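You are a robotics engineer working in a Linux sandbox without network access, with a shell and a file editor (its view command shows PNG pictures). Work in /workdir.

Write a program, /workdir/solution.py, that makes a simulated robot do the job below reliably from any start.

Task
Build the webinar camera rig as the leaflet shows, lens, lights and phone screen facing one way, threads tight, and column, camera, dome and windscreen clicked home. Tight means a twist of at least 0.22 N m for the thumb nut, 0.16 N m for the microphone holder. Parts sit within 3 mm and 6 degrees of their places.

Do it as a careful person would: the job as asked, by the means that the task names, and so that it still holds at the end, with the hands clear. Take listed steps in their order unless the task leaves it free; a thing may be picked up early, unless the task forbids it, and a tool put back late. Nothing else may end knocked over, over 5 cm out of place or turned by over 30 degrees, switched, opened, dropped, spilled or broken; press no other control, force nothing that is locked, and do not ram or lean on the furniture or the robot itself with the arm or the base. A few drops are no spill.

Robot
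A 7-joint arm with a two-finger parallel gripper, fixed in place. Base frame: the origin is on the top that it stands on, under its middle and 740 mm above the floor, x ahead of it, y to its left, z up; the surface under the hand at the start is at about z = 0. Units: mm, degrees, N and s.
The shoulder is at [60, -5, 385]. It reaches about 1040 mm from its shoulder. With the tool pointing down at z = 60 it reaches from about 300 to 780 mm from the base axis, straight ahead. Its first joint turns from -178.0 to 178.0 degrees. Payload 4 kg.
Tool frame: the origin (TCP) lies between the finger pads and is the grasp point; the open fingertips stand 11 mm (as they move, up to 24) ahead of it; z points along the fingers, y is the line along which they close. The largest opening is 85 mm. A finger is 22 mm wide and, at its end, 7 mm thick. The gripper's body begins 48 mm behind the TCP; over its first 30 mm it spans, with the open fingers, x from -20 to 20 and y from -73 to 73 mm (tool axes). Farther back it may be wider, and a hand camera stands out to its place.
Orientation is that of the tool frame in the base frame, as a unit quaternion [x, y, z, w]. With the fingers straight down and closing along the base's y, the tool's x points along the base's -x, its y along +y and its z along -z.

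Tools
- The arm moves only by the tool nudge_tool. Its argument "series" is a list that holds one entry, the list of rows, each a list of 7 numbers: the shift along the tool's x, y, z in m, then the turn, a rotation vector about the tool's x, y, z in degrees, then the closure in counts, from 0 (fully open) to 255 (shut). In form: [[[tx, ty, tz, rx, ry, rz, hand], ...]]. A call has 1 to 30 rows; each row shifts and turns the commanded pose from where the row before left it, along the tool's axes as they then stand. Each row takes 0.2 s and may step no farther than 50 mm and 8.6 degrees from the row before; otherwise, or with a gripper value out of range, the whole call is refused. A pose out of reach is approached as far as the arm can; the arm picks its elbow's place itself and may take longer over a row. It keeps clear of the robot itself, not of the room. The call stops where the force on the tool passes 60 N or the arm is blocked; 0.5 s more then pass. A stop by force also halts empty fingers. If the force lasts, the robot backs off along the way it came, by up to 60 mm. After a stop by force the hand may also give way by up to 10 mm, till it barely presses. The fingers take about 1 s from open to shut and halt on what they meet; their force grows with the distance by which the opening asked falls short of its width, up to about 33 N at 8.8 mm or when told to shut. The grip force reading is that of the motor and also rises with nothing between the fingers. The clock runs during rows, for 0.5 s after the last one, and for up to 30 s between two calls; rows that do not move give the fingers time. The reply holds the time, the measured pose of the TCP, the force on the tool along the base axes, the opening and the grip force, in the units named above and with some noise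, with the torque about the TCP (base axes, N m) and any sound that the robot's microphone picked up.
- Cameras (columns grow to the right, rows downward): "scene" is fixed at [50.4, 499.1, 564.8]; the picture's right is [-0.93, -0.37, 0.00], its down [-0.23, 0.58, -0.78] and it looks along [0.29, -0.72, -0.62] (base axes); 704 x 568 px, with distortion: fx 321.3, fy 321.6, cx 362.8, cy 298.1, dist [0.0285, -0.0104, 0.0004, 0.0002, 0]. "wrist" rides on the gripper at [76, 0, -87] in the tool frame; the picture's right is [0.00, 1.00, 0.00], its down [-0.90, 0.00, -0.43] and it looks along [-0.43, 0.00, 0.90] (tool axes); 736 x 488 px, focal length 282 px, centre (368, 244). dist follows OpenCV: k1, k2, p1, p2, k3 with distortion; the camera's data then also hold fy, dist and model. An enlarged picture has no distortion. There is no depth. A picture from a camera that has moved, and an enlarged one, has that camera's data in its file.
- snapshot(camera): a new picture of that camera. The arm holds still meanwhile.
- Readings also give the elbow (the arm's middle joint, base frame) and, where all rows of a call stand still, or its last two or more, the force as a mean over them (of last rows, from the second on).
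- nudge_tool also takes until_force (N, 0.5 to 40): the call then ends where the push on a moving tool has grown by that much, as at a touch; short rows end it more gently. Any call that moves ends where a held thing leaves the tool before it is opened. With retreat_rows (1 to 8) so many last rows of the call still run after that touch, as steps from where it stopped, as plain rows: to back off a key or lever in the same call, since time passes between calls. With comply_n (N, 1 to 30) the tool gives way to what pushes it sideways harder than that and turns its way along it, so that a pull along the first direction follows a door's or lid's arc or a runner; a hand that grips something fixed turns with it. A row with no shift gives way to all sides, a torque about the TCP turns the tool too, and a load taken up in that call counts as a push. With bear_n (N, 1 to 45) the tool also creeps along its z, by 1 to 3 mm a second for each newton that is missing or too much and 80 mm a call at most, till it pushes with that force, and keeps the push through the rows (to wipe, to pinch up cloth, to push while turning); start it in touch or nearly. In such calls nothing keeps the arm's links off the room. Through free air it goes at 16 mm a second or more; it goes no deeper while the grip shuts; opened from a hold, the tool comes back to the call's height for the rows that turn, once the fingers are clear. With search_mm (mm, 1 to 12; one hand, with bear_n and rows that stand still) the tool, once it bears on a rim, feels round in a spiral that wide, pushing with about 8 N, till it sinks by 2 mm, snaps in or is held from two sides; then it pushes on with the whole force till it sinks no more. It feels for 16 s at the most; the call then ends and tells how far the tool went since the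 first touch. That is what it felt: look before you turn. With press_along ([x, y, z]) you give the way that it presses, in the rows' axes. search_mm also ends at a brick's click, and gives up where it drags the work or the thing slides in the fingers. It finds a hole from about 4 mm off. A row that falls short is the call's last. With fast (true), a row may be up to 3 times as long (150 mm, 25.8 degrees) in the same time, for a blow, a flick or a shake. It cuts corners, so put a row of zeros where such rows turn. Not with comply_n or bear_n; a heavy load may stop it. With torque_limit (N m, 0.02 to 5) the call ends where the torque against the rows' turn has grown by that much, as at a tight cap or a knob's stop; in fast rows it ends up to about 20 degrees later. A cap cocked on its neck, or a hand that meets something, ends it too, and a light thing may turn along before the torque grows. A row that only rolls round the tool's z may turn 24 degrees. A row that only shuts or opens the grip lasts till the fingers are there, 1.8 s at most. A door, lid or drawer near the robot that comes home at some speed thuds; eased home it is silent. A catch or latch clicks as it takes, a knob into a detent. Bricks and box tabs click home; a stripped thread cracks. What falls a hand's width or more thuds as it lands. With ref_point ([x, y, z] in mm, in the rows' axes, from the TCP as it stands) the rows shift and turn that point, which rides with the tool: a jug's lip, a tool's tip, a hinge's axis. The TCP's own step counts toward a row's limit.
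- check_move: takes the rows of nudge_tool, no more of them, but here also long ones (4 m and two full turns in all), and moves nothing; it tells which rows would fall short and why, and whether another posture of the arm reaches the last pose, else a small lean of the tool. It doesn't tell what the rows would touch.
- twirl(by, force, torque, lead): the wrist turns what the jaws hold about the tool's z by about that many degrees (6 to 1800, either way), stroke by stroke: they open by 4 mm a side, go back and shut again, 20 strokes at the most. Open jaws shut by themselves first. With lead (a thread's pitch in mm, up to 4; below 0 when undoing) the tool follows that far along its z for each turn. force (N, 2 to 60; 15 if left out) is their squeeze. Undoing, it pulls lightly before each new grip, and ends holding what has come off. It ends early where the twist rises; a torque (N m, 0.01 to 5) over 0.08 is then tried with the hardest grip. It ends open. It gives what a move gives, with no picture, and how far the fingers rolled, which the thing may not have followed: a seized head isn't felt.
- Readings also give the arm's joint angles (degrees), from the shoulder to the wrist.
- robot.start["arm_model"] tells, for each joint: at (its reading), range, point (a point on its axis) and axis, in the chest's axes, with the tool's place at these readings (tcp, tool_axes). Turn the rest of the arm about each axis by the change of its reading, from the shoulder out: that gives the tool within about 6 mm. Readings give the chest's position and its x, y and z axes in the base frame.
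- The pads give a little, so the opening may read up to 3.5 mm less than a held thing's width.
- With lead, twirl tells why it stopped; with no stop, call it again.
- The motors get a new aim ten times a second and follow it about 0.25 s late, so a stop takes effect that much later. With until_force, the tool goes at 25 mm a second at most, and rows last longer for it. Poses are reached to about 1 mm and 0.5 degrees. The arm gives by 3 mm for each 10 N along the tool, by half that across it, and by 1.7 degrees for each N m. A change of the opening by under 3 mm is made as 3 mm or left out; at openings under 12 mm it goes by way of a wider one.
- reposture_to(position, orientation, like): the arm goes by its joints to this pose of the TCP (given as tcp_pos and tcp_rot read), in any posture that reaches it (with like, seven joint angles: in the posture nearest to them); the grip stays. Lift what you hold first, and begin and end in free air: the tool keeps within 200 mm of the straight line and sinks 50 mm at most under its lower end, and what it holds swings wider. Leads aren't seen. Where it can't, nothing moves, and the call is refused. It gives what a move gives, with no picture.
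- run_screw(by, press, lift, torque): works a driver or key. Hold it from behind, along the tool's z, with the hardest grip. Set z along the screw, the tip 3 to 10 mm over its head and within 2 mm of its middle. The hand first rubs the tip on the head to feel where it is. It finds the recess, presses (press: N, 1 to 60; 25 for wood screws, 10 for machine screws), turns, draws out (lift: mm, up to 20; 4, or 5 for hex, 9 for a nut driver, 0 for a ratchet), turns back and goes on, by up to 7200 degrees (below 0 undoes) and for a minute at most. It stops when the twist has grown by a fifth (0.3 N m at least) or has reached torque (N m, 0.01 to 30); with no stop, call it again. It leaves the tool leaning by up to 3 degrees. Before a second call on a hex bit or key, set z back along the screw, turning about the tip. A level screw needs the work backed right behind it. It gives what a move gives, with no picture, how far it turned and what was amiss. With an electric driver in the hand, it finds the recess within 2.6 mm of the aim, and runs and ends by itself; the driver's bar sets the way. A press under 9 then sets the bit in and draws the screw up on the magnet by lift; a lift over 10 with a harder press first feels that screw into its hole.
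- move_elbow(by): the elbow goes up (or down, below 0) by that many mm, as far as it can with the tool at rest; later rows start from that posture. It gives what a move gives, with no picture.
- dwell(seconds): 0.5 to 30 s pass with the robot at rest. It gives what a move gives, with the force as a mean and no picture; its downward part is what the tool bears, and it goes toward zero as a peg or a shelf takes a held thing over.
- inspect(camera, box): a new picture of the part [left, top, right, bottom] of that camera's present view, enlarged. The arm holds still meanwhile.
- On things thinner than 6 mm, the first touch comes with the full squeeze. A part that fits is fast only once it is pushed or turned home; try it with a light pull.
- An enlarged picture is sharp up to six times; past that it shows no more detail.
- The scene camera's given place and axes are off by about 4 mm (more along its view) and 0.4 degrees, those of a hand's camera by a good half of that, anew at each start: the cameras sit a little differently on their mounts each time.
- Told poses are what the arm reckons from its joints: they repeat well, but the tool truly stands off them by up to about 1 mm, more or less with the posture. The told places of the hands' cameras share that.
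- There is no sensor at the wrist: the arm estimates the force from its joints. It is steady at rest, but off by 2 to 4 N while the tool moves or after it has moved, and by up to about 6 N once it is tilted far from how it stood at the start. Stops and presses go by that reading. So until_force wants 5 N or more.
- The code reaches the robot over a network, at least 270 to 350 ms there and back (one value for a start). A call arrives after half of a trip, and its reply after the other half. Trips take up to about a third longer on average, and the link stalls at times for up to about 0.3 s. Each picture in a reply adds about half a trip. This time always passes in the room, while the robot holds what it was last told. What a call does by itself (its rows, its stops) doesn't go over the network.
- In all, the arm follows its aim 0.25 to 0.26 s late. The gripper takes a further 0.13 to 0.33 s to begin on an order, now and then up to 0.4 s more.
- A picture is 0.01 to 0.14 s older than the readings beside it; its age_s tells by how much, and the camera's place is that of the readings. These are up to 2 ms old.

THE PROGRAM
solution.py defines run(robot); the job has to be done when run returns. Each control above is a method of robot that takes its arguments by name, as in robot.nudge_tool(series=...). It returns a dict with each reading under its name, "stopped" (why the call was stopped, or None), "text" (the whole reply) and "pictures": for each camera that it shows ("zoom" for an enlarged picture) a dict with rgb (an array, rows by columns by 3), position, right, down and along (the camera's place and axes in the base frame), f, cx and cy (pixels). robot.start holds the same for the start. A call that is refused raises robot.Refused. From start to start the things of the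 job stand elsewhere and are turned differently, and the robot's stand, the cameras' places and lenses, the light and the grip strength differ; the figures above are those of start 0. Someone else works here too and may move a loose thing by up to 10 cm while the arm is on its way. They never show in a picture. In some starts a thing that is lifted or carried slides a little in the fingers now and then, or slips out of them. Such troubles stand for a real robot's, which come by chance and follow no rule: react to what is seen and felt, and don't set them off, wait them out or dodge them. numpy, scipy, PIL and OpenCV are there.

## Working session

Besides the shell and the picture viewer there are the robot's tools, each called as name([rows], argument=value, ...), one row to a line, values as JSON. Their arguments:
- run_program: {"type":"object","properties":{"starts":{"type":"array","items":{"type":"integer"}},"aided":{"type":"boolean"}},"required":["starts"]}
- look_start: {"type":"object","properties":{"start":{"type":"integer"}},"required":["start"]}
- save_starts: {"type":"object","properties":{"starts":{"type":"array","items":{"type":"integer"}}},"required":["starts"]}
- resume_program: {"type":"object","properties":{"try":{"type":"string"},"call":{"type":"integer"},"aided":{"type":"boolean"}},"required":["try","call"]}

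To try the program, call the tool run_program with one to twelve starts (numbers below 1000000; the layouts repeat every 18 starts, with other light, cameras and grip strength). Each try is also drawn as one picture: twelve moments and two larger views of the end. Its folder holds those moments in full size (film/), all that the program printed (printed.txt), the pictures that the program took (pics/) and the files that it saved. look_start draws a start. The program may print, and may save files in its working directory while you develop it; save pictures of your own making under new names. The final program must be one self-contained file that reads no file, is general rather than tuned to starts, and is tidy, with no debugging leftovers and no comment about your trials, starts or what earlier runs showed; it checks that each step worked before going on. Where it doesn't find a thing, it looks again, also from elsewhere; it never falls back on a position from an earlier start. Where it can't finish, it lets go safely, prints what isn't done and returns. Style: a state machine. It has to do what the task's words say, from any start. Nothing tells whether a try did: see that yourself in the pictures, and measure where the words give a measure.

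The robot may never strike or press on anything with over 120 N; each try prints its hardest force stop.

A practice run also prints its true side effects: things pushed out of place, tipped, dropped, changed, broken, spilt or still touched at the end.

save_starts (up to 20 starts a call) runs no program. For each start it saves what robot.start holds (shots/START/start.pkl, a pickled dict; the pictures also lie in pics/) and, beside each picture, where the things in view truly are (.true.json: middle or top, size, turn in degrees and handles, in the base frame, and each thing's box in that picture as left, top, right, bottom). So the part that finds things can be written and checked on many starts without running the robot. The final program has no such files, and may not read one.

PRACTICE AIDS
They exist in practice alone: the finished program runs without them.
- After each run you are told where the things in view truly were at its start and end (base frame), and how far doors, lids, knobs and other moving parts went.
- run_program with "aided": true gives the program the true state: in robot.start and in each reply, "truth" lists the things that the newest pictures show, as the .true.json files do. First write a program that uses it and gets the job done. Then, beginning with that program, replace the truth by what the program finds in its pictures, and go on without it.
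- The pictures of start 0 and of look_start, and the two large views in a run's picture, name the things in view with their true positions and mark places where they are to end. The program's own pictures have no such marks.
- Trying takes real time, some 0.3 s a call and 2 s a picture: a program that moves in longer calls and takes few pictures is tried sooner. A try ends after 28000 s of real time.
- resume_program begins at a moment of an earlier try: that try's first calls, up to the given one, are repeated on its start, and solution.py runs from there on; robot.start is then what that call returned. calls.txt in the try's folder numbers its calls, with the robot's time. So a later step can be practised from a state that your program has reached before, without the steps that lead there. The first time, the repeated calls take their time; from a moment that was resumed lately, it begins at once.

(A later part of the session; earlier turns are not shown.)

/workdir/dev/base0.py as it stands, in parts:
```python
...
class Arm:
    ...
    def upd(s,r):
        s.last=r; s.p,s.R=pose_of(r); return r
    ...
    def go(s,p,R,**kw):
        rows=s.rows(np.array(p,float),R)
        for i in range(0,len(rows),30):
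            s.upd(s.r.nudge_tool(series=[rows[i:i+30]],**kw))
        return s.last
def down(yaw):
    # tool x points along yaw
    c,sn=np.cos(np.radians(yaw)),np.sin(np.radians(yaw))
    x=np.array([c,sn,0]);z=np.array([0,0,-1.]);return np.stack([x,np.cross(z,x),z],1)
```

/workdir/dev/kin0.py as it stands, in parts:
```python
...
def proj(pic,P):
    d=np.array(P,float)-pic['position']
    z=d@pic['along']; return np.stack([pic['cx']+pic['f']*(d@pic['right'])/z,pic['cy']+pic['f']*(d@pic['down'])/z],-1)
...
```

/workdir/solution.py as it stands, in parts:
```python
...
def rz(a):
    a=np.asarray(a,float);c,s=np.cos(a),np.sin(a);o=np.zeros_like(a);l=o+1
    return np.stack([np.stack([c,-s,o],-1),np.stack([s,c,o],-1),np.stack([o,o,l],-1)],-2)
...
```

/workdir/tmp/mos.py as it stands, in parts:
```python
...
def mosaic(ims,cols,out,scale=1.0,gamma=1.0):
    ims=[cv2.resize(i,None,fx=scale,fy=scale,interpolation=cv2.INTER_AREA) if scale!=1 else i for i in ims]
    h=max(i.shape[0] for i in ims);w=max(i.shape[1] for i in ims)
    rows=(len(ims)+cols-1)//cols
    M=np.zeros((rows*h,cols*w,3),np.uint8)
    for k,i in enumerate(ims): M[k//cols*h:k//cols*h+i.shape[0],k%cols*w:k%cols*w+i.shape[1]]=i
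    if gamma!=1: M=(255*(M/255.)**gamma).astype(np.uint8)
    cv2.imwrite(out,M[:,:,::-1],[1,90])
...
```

View /workdir/tmp/b.jpg

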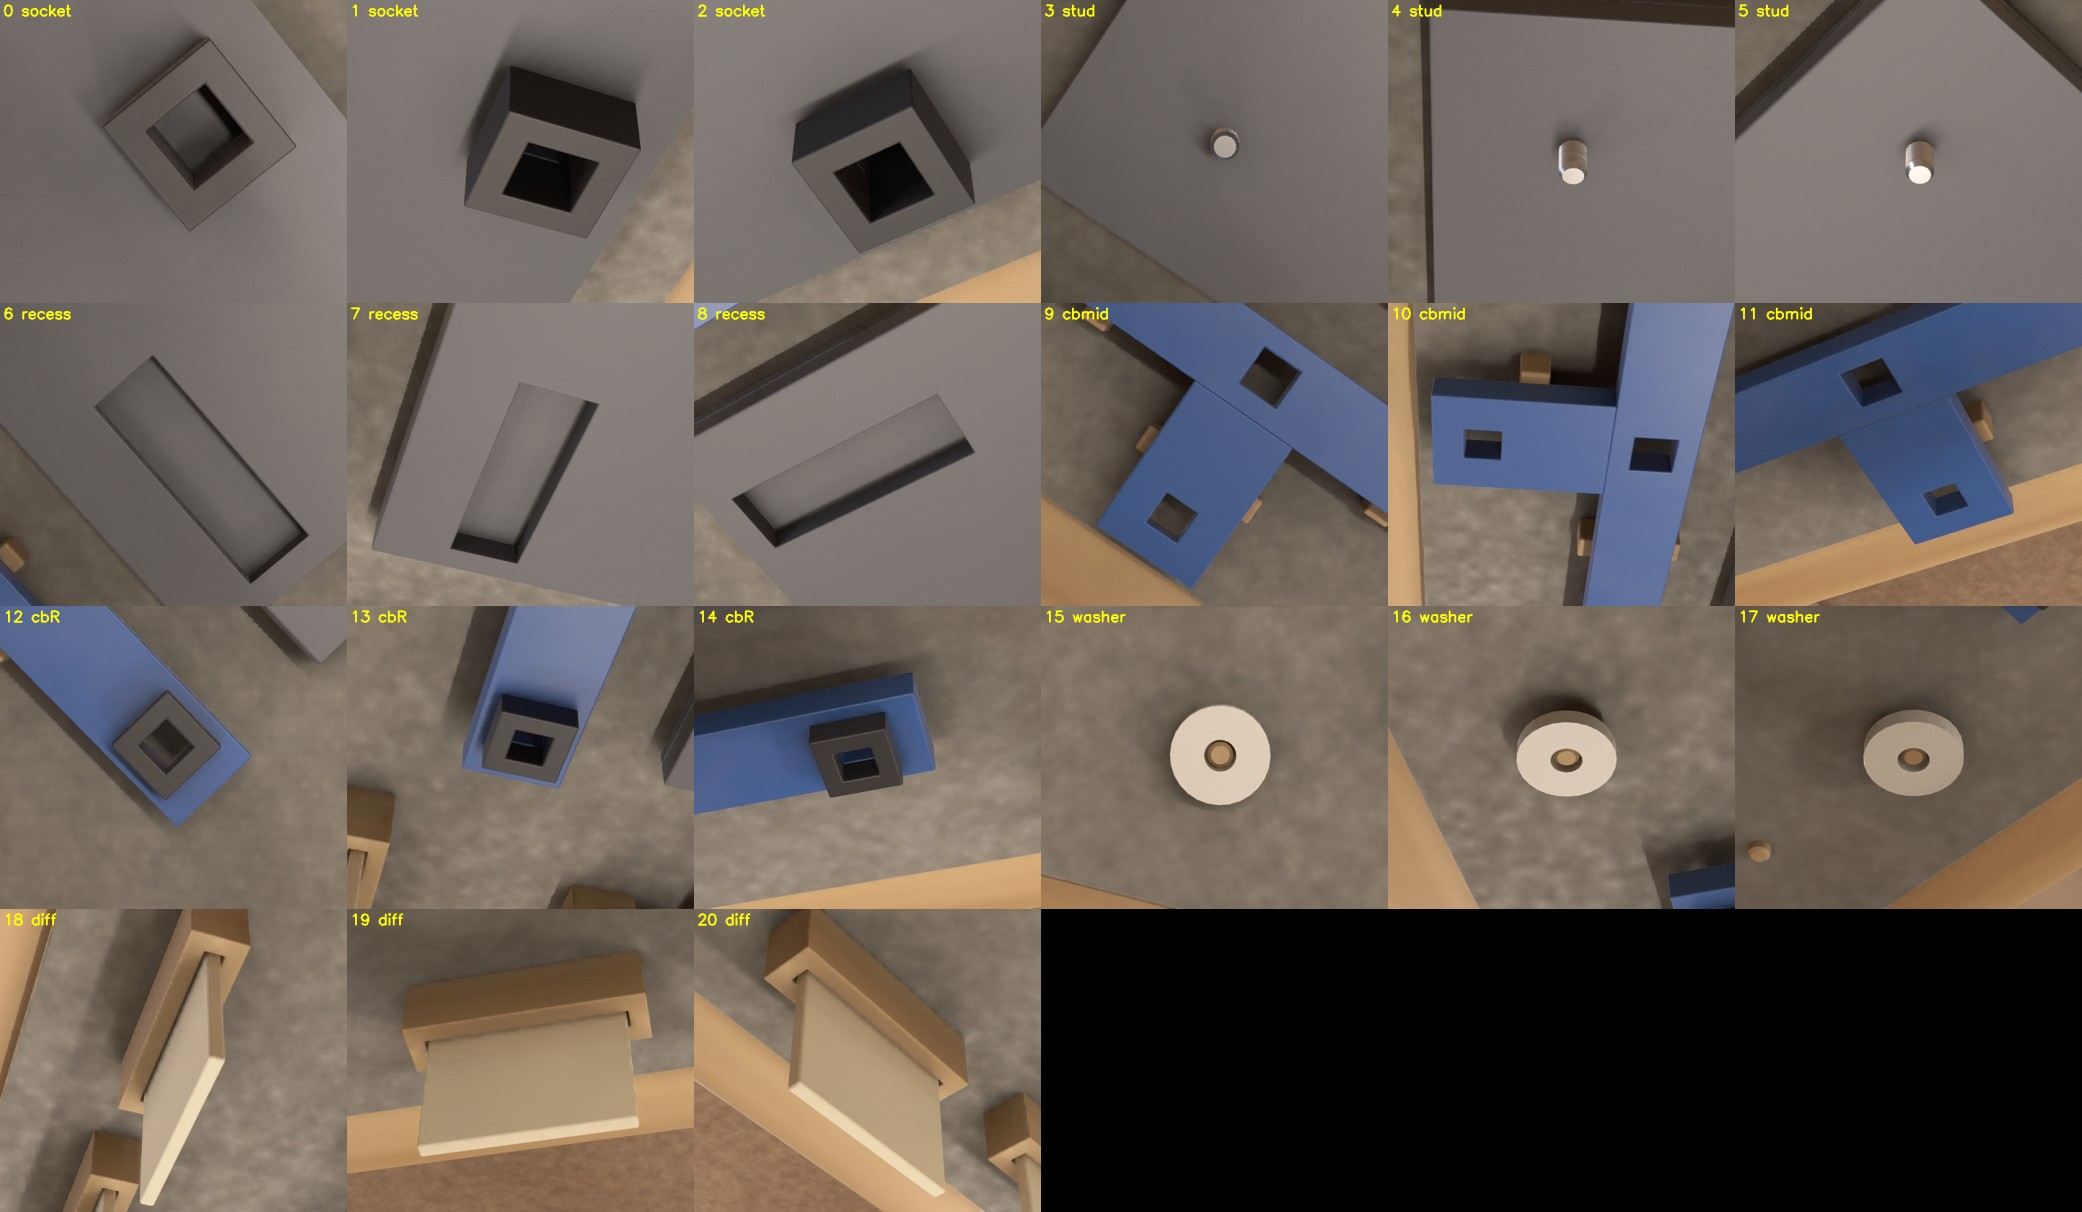

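View /workdir/tmp/a.jpg

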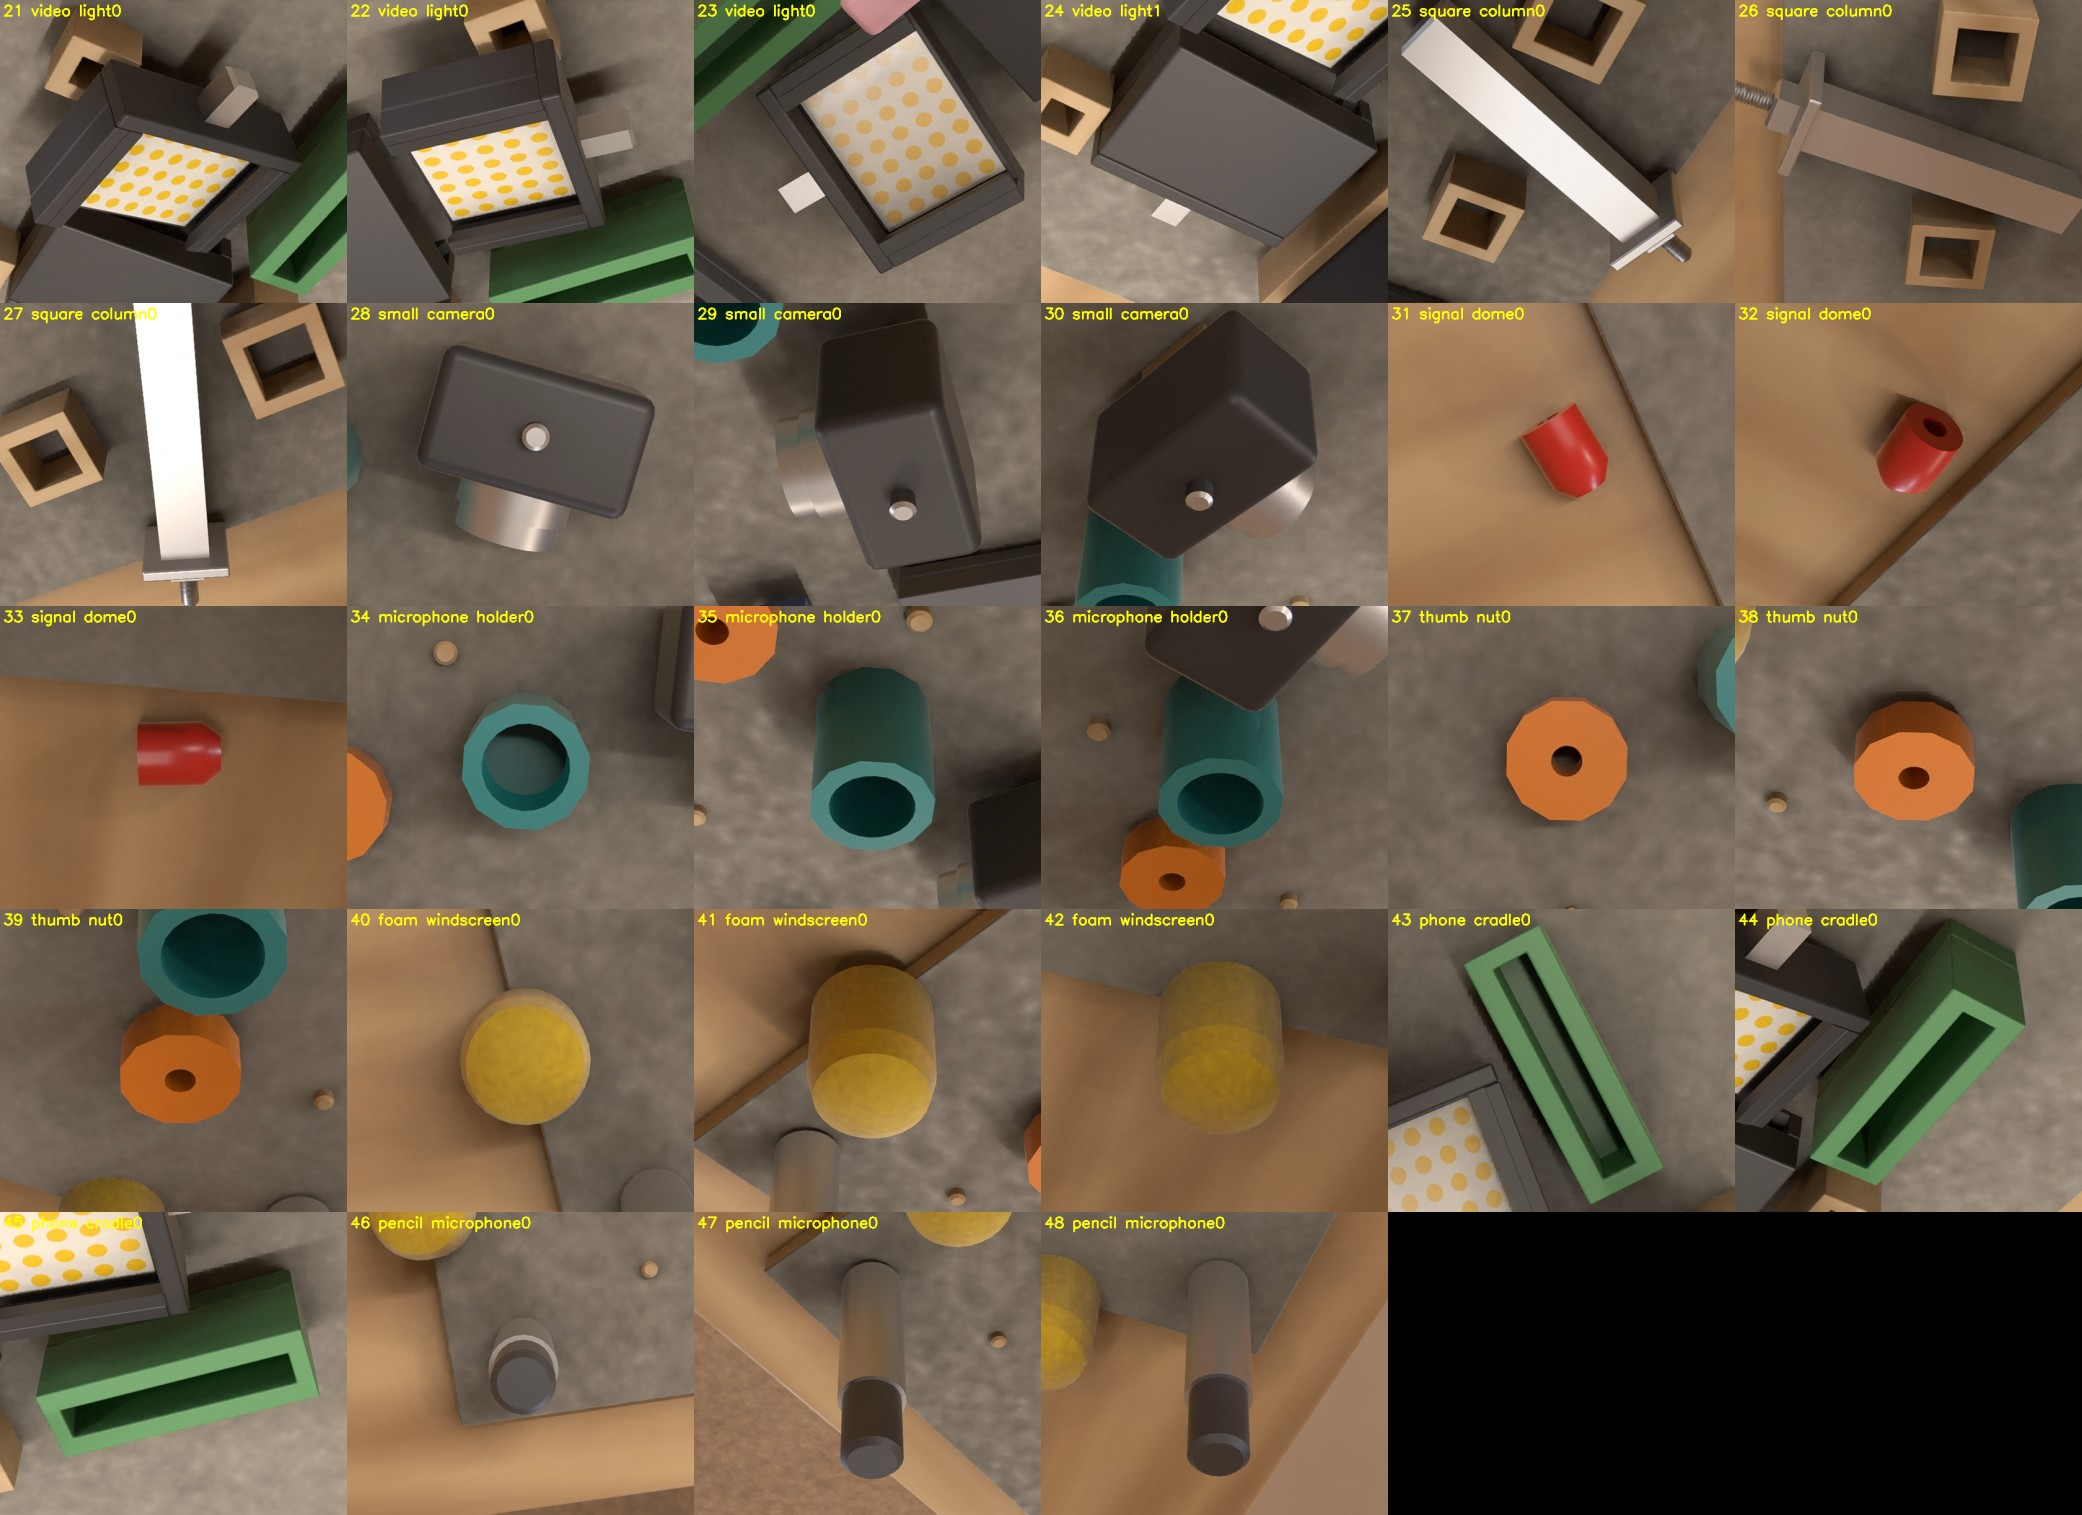

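```bash
cd /workdir; cat dev/base0.py dev/kin0.py > solution.py; cat >> solution.py <<'E'
def run(robot):
    a=Arm(robot); out=open('o.txt','w'); log=[]
    def P(*x): print(*x,file=out,flush=True)
    sc=robot.start['pictures']['scene']
    c=sc['position']; tcp=np.array([330,330,400.])
    v=tcp+[0,0,100]-c; v[2]=0; az=np.degrees(np.arctan2(v[1],v[0]))
    def shot(n):
        u,w=proj(sc,a.p-70*a.R[:,2])
        r=robot.inspect(camera='scene',box=[int(u-150),int(w-121),int(u+150),int(w+121)]); log.append((n,a.last['opening'],0,r['pictures']['zoom'],a.p,a.R))
    tcp=np.array([330,330,470.])
    a.go(tcp,down(az+180))
    for h in (0,60,128,190,255):
        a.hand=h; r=a.upd(robot.nudge_tool(series=[[[0]*6+[h]]])); P('hand',h,r['opening'],r['gripper_force'],r['time_s'],r['tcp_pos'])
        shot('front')
        r=robot.snapshot(camera='wrist'); log.append(('wrist',a.last['opening'],0,r['pictures']['wrist'],a.p,a.R))
    a.hand=0
    a.go(tcp,down(az+270)); shot('side')
    for h in (20,40,80,100,150,170,210,230,240,220,200,205,0):
        r=a.upd(robot.nudge_tool(series=[[[0]*6+[h]]])); P('hand',h,r['opening'],r['gripper_force'],r['time_s'])
    a.go([400,350,250],down(200))
    for d in ([.5,0,0],[.5,0,0],[0,.3,0],[0,.3,0],[0,0,1],[0,0,-1],[0,0,0],[0,0,0],[-2,0,0],[2,0,0],[20,0,0],[-20,0,0],[0,20,0],[0,-20,0],[0,0,40],[0,0,-40]):
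        p0,R0=a.p,a.R;t=time.time()
        r=a.upd(robot.nudge_tool(series=[[[d[0]/1000,d[1]/1000,d[2]/1000,0,0,0,0]]]))
        P(d,(R0.T@(a.p-p0)).round(1),a.p,Rot.from_matrix(R0.T@a.R).as_rotvec(degrees=True).round(2),r['ft_force'],r['torque'],r['time_s'],round(time.time()-t,2))
    r=robot.dwell(seconds=1);P(r['text'])
    r=robot.check_move(series=[[[0.6,0,0,0,0,0,0],[0,0,0,0,0,300,0]]]);P(r['text'],r.keys())
    rows=[[0.05,0,0,0,0,10,0]]*3
    t=time.time();r=a.upd(robot.nudge_tool(series=[rows],fast=True));P(r['text'],time.time()-t)
    rows=[[0,0,0,0,0,24,0]]*5
    t=time.time();r=a.upd(robot.nudge_tool(series=[rows]));P(r['time_s'],r['joint angles'],time.time()-t)
    pickle.dump((None,log),open('log.pkl','wb'))
E
```

```text
(no output)
```

run_program(starts=[13])

```text
start 13: the program crashed; ended at 4 s after 3 calls; force stops 0; side effects: none; picture: runs/006_start13/film.png
truly, at the start (base frame, mm): crossbar middle [390.0, 507.0, 29.0], turned -180.0 degrees; thick washer middle [580.0, 510.0, 19.0], turned -180.0 degrees; video light middle [-31.0, 471.0, 19.0], turned -152.0 degrees; diffuser middle [180.0, 515.0, 41.0], turned -180.0 degrees; video light middle [136.0, 371.0, 20.0], turned -12.0 degrees; diffuser middle [70.0, 515.0, 41.0], turned -180.0 degrees; pencil microphone middle [594.0, 470.0, 52.0], turned -178.0 degrees; phone cradle middle [180.0, 310.0, 25.0], turned -180.0 degrees; pink phone middle [70.0, 310.0, 75.0], turned -180.0 degrees; square column middle [613.0, 235.0, 23.0], turned 3.0 degrees; thumb nut middle [811.0, 455.0, 10.0], turned -177.0 degrees; small camera middle [669.0, 522.0, 36.0], turned 6.0 degrees; signal dome middle [641.0, 289.0, 17.0], turned 122.0 degrees; microphone holder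 middle [727.0, 376.0, 28.0], turned -66.0 degrees; foam windscreen middle [598.0, 575.0, 25.0], turned -12.0 degrees; rig leaflet middle [388.0, 81.0, 133.0], turned -179.0 degrees
truly, at the end (base frame, mm): crossbar middle [390.0, 507.0, 29.0], turned -180.0 degrees; thick washer middle [580.0, 510.0, 19.0], turned -180.0 degrees; video light middle [-31.0, 471.0, 19.0], turned -152.0 degrees; diffuser middle [180.0, 515.0, 41.0], turned -180.0 degrees; video light middle [136.0, 371.0, 20.0], turned -12.0 degrees; diffuser middle [70.0, 515.0, 41.0], turned -180.0 degrees; pencil microphone middle [594.0, 470.0, 52.0], turned -178.0 degrees; phone cradle middle [180.0, 310.0, 25.0], turned -180.0 degrees; pink phone middle [70.0, 310.0, 75.0], turned -180.0 degrees; square column middle [613.0, 235.0, 23.0], turned 3.0 degrees; thumb nut middle [811.0, 455.0, 10.0], turned -177.0 degrees; small camera middle [669.0, 522.0, 36.0], turned 6.0 degrees; signal dome middle [641.0, 289.0, 17.0], turned 122.0 degrees; microphone holder middle [727.0, 376.0, 28.0], turned -66.0 degrees; foam windscreen middle [598.0, 575.0, 25.0], turned -12.0 degrees
Traceback (most recent call last):
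  File "solution.py", line 93, in run
    shot('front')
    ~~~~^^^^^^^^^
  File "solution.py", line 88, in shot
    r=robot.inspect(camera='scene',box=[int(u-150),int(w-121),int(u+150),int(w+121)]); log.append((n,a.last['opening'],0,r['pictures']['zoom'],a.p,a.R))
Refused: -109 is not a number from 0 to 568
```

```bash
cd /workdir; cat runs/006_start13/o.txt; cat > tmp/g.py <<'E'
import pickle,cv2,numpy as np,sys
sys.path.insert(0,'tmp');from mos import mosaic
_,log=pickle.load(open('runs/006_start13/log.pkl','rb'))
ims=[]
for n,o,_,pic,p,R in log:
    if n=='wrist' or (n=='front' and not(o>80 or o<5 or 35<o<50)): continue
    ax=1 if n=='front' else 0
    S=3
    u,z=np.meshgrid(np.arange(-110,110,1/S),np.arange(-230,40,1/S))
    X=p+u[...,None]*R[:,ax]+z[...,None]*R[:,2]-pic['position']
    d=X@pic['along']; im=cv2.remap(pic['rgb'],(pic['cx']+pic['f']*(X@pic['right'])/d).astype('f4'),(pic['cy']+pic['f']*(X@pic['down'])/d).astype('f4'),1)
    im=(255*(im/255.)**.6).astype(np.uint8)
    for k in range(-100,101,20): cv2.line(im,((k+110)*S,0),((k+110)*S,2000),(0,255,255) if k else (255,0,0),1); cv2.putText(im,str(k),((k+110)*S,12),0,.4,(255,255,0))
    for k in range(-220,41,20): cv2.line(im,(0,(k+230)*S),(2000,(k+230)*S),(0,255,255) if k else (255,0,0),1); cv2.putText(im,str(k),(0,(k+230)*S),0,.4,(255,255,0))
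    ims.append(im)
mosaic(ims,4,'tmp/a.jpg',.8)
E
python3 tmp/g.py
```

```text
hand 0 85.1 0.1 3.5 [330.2, 330.0, 469.5]Traceback (most recent call last):
  File "/workdir/tmp/g.py", line 3, in <module>
    _,log=pickle.load(open('runs/006_start13/log.pkl','rb'))
                      ~~~~^^^^^^^^^^^^^^^^^^^^^^^^^^^^^^^^^
FileNotFoundError: [Errno 2] No such file or directory: 'runs/006_start13/log.pkl'
```

View /workdir/tmp/a.jpg

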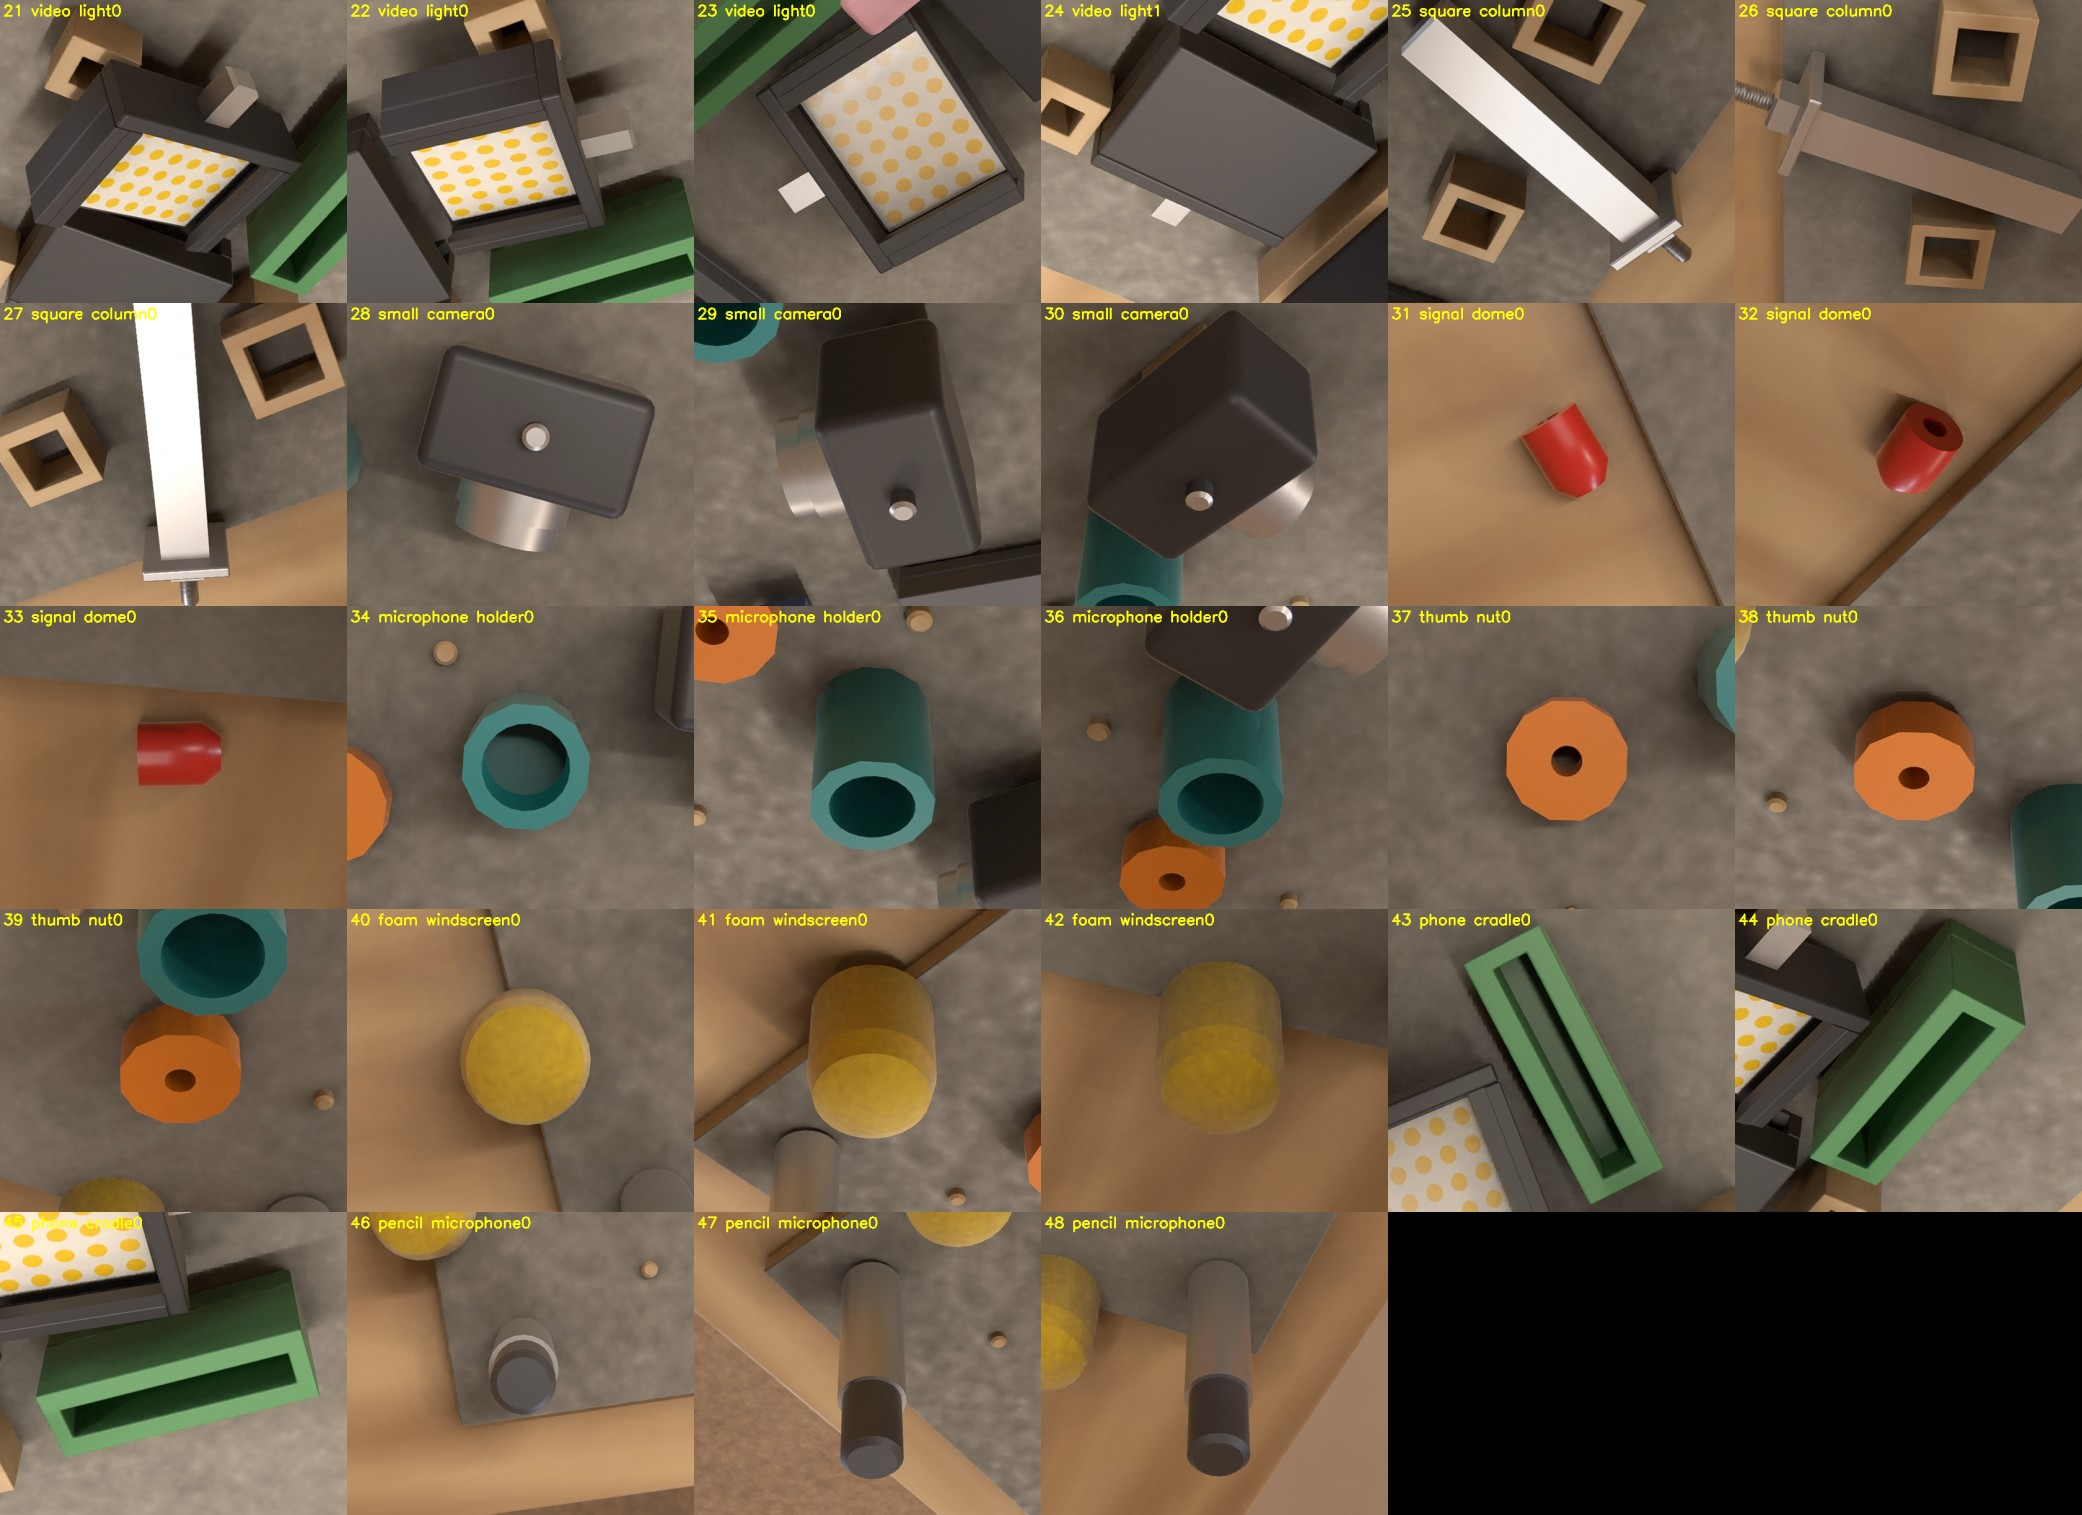

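```bash
cd /workdir; python3 - <<'E'
s=open('solution.py').read()
s=s.replace("""    tcp=np.array([330,330,470.])
    a.go(tcp,down(az+180))
""","""    z=sc['down'];x=-sc['along']; R1=np.stack([x,np.cross(z,x),z],1); R1=Rot.from_matrix(R1).as_matrix()
    tcp=c+380*sc['along']+80*z
    P(tcp,R1)
    a.go(tcp,R1)
""").replace("a.go(tcp,down(az+270))","a.go(tcp,R1@rz(np.pi/2))").replace("a.p-70*a.R","a.p-90*a.R").replace("u-150","u-161").replace("u+150","u+161").replace("w-121","w-130").replace("w+121","w+130")
open('solution.py','w').write(s)
E
sed -i 's/006_start13/007_start13/' tmp/g.py
```

```text
(no output)
```

run_program(starts=[13])

```text
start 13: the program ran to its end; ended at 65 s after 52 calls; force stops 0; side effects: none; picture: runs/007_start13/film.png
truly, at the start (base frame, mm): crossbar middle [390.0, 507.0, 29.0], turned -180.0 degrees; thick washer middle [580.0, 510.0, 19.0], turned -180.0 degrees; video light middle [-31.0, 471.0, 19.0], turned -152.0 degrees; diffuser middle [180.0, 515.0, 41.0], turned -180.0 degrees; video light middle [136.0, 371.0, 20.0], turned -12.0 degrees; diffuser middle [70.0, 515.0, 41.0], turned -180.0 degrees; pencil microphone middle [594.0, 470.0, 52.0], turned -178.0 degrees; phone cradle middle [180.0, 310.0, 25.0], turned -180.0 degrees; pink phone middle [70.0, 310.0, 75.0], turned -180.0 degrees; square column middle [613.0, 235.0, 23.0], turned 3.0 degrees; thumb nut middle [811.0, 455.0, 10.0], turned -177.0 degrees; small camera middle [669.0, 522.0, 36.0], turned 6.0 degrees; signal dome middle [641.0, 289.0, 17.0], turned 122.0 degrees; microphone holder middle [727.0, 376.0, 28.0], turned -66.0 degrees; foam windscreen middle [598.0, 575.0, 25.0], turned -12.0 degrees; rig leaflet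 middle [388.0, 81.0, 133.0], turned -179.0 degrees
truly, at the end (base frame, mm): crossbar middle [390.0, 507.0, 29.0], turned -180.0 degrees; thick washer middle [580.0, 510.0, 19.0], turned -180.0 degrees; video light middle [-31.0, 471.0, 19.0], turned -152.0 degrees; diffuser middle [180.0, 515.0, 41.0], turned -180.0 degrees; video light middle [136.0, 371.0, 20.0], turned -12.0 degrees; diffuser middle [70.0, 515.0, 41.0], turned -180.0 degrees; pencil microphone middle [594.0, 470.0, 52.0], turned -178.0 degrees; phone cradle middle [180.0, 310.0, 25.0], turned -180.0 degrees; pink phone middle [70.0, 310.0, 75.0], turned -180.0 degrees; square column middle [613.0, 235.0, 23.0], turned 3.0 degrees; thumb nut middle [811.0, 455.0, 10.0], turned -177.0 degrees; small camera middle [669.0, 522.0, 36.0], turned 6.0 degrees; signal dome middle [641.0, 289.0, 17.0], turned 122.0 degrees; microphone holder middle [727.0, 376.0, 28.0], turned -66.0 degrees; foam windscreen middle [598.0, 575.0, 25.0], turned -12.0 degrees; rig base middle [390.0, 350.0, 26.0], turned -180.0 degrees
```

```bash
cd /workdir; cat runs/007_start13/o.txt; python3 tmp/g.py
```

```text
[260.32  482.76  215.998] [[-1.44405735e-01  9.72185043e-01 -1.84399638e-01]
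 [ 5.99423803e-01  2.34214096e-01  7.65398499e-01]
 [ 7.87297967e-01 -5.59997456e-06 -6.16572714e-01]]
hand 0 85.1 0.0 4.9 [260.3, 483.0, 216.2]
hand 60 65.2 0.1 7.3 [260.3, 483.0, 216.2]
hand 128 42.3 0.2 9.8 [260.3, 483.0, 216.2]
hand 190 21.3 0.2 12.4 [260.4, 483.0, 216.1]
hand 255 0.0 21.5 14.8 [260.4, 483.0, 216.1]
hand 20 78.4 0.1 21.0
hand 40 72.5 0.0 22.2
hand 80 58.5 0.0 23.6
hand 100 52.4 0.1 24.8
hand 150 35.3 0.0 26.4
hand 170 28.3 0.0 27.6
hand 210 15.1 0.0 29.1
hand 230 8.4 0.0 30.3
hand 240 5.3 0.1 31.9
hand 220 11.2 0.0 33.3
hand 200 18.5 0.2 34.7
hand 205 18.5 0.1 35.7
hand 0 85.1 0.1 37.8
[0.5, 0, 0] [0.2 0.2 0. ] [400.4 350.6 249.8] [ 0.15 -0.21 -0.23] [0.7, -0.3, 0.3] [0.13, 0.38, 0.02] 44.0 1.64
[0.5, 0, 0] [1.  0.2 0.2] [399.4 350.4 249.6] [0. 0. 0.] [0.6, -0.9, 0.6] [0.28, 0.31, 0.02] 45.0 0.71
[0, 0.3, 0] [-0.  -0.  -0.1] [399.4 350.4 249.7] [0. 0. 0.] [0.6, -1.0, 0.5] [0.27, 0.28, 0.04] 46.0 0.67
[0, 0.3, 0] [0. 0. 0.] [399.4 350.4 249.7] [0. 0. 0.] [0.5, -1.0, 0.7] [0.3, 0.29, 0.01] 47.0 0.72
[0, 0, 1] [0.  0.  1.2] [399.4 350.4 248.5] [0. 0. 0.] [0.9, -0.8, 0.6] [0.28, 0.28, 0.04] 48.1 0.69
[0, 0, -1] [-0.3  0.1 -1.2] [399.6 350.6 249.7] [0. 0. 0.] [1.3, -0.4, 0.4] [0.15, 0.37, -0.03] 49.1 1.52
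[0, 0, 0] [0. 0. 0.] [399.6 350.6 249.7] [0. 0. 0.] [1.3, -0.5, 0.4] [0.17, 0.34, -0.03] 50.1 1.09
[0, 0, 0] [0. 0. 0.] [399.6 350.6 249.7] [0. 0. 0.] [1.2, -0.5, 0.3] [0.16, 0.35, -0.03] 51.1 0.67
[-2, 0, 0] [-2.  -0.2 -0.1] [401.6 351.1 249.8] [-0.02  0.11 -0.  ] [1.1, 0.2, 0.7] [0.1, 0.35, -0.05] 52.1 0.7
[2, 0, 0] [ 1.9  0.1 -0.5] [399.8 350.5 250.3] [ 0.02 -0.11  0.  ] [1.3, 0.2, 0.2] [0.1, 0.38, -0.1] 53.1 1.02
[20, 0, 0] [19.5  0.4  0. ] [381.4 344.  250.2] [-0.09 -0.13  0.11] [2.0, 0.3, 1.7] [0.14, 0.48, 0.02] 54.1 1.45
[-20, 0, 0] [-19.1  -0.4   0. ] [399.4 350.3 250.3] [-0.06  0.34 -0.11] [-0.5, -1.4, 2.6] [0.19, 0.06, 0.04] 55.2 0.76
[0, 20, 0] [-0.3 20.1  0.5] [392.6 369.2 249.8] [ 0.13 -0.09 -0.  ] [-0.2, -0.2, 0.7] [-0.05, 0.11, -0.11] 56.2 0.8
[0, -20, 0] [  0.2 -19.7   0.1] [399.3 350.7 249.7] [-0.09 -0.13  0.36] [0.5, 1.3, 1.2] [-0.07, 0.3, -0.02] 57.2 0.98
[0, 0, 40] [ 0.1 -0.5 40.2] [399.5 350.3 209.5] [ 0.21  0.15 -0.  ] [0.4, 0.9, 1.7] [0.02, 0.17, 0.16] 58.2 1.04
[0, 0, -40] [ -0.2   0.5 -41.1] [399.4 350.9 250.6] [-0.23 -0.04  0.  ] [1.2, 0.3, 0.7] [0.1, 0.23, -0.23] 59.2 1.6
time_s: 61.0
tcp_pos: [399.8, 350.4, 250.3]
tcp_rot: [-0.175, 0.985, 0.0, 0.001]
ft_force: [1.3, 0.3, 0.6]
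mean force: [1.17, 0.43, 0.61]
torque: [0.12, 0.22, -0.23]
opening: 85.1
gripper_force: 0.0
joint angles: [8.4, 73.9, -98.9, 90.2, -106.2, -98.4, -81.0]
elbow: [460.2, 46.1, 506.9]
chest position: [0.0, 0.0, 384.7]
chest axes: [[1.0, 0.0, 0.0], [0.0, 1.0, 0.0], [0.0, 0.0, 1.0]]
would fall short: row 1, 2 (row 1: the arm would meet the robot's body; short by 238.0 mm and 0.0 degrees; another posture of the arm reaches the last pose) dict_keys(['stopped', 'text', 'would fall short', 'pictures'])
time_s: 62.9
tcp_pos: [252.9, 324.0, 249.6]
tcp_rot: [0.086, 0.996, -0.001, 0.004]
ft_force: [0.5, 1.2, 1.1]
torque: [0.03, 0.48, 0.05]
opening: 85.1
gripper_force: 0.1
joint angles: [13.1, 43.8, -74.4, 111.6, -131.7, -64.3, -117.9]
elbow: [341.9, 54.9, 693.0]
joints allow a turn about the tool's z of: [100.0, -320.0]
chest position: [0.0, 0.0, 384.7]
chest axes: [[1.0, -0.0001, 0.0], [0.0001, 1.0, 0.0], [0.0, 0.0, 1.0]] 1.4391002655029297
65.1 [52.0, 21.6, -9.2, 112.5, -175.1, -46.3, -175.5] 2.296435832977295
```

View /workdir/tmp/a.jpg

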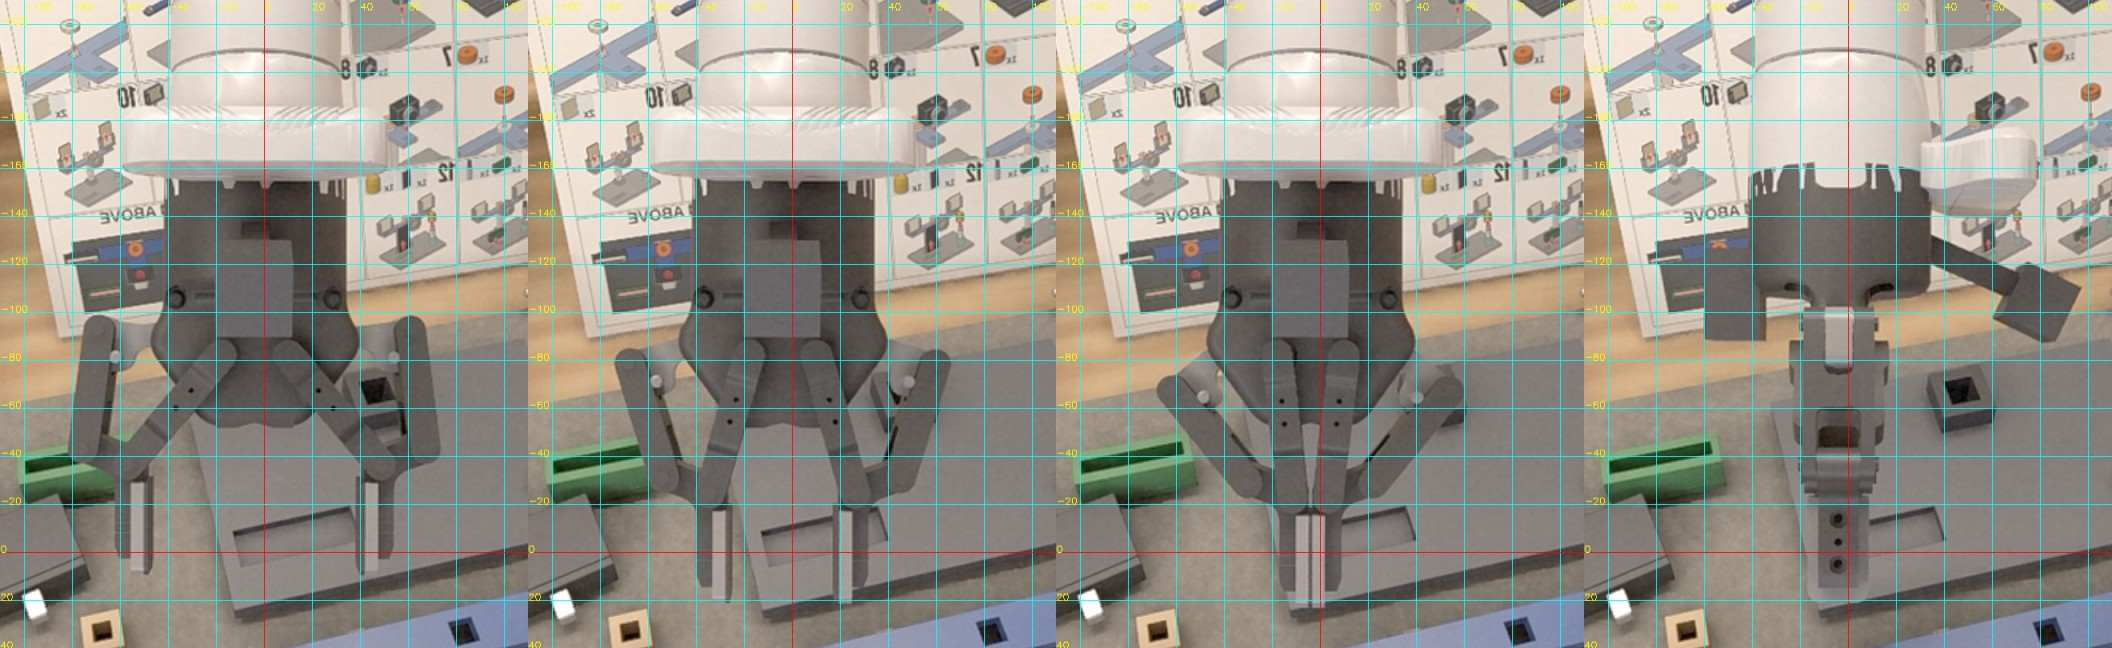

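```bash
cd /workdir; cat > tmp/pl.py <<'E'
import pickle,cv2,numpy as np,sys
sys.path.insert(0,'tmp');from mos import mosaic
def proj(pic,P):
    d=np.array(P,float)-pic['position'];z=d@pic['along'];x=d@pic['right']/z;y=d@pic['down']/z
    r2=x*x+y*y;k=pic['dist'];f=1+k[0]*r2+k[1]*r2*r2
    return np.stack([pic['cx']+pic['f']*x*f,pic['cy']+pic['fy']*y*f],-1)
ims=[]
z=float(sys.argv[1])
for s in (0,1,13,7,9,4):
    pic=pickle.load(open(f'shots/{s}/start.pkl','rb'))['pictures']['scene']
    x,y=np.meshgrid(np.arange(-300,300,1.),np.arange(300,-300,-1.))
    uv=proj(pic,np.stack([x,y,x*0+z],-1)).astype('f4')
    im=cv2.remap(pic['rgb'],uv[...,0],uv[...,1],1);im=(255*(im/255.)**.6).astype(np.uint8)
    for k in range(-300,301,100):
        cv2.line(im,(k+300,0),(k+300,600),(0,255,255) if k else (255,0,0));cv2.line(im,(0,k+300),(600,k+300),(0,255,255) if k else (255,0,0))
    cv2.putText(im,str(s),(5,25),0,.8,(255,255,0),2);ims.append(im)
mosaic(ims,3,'tmp/a.jpg',.8)
E
python3 tmp/pl.py 100
```

```text
(no output)
```

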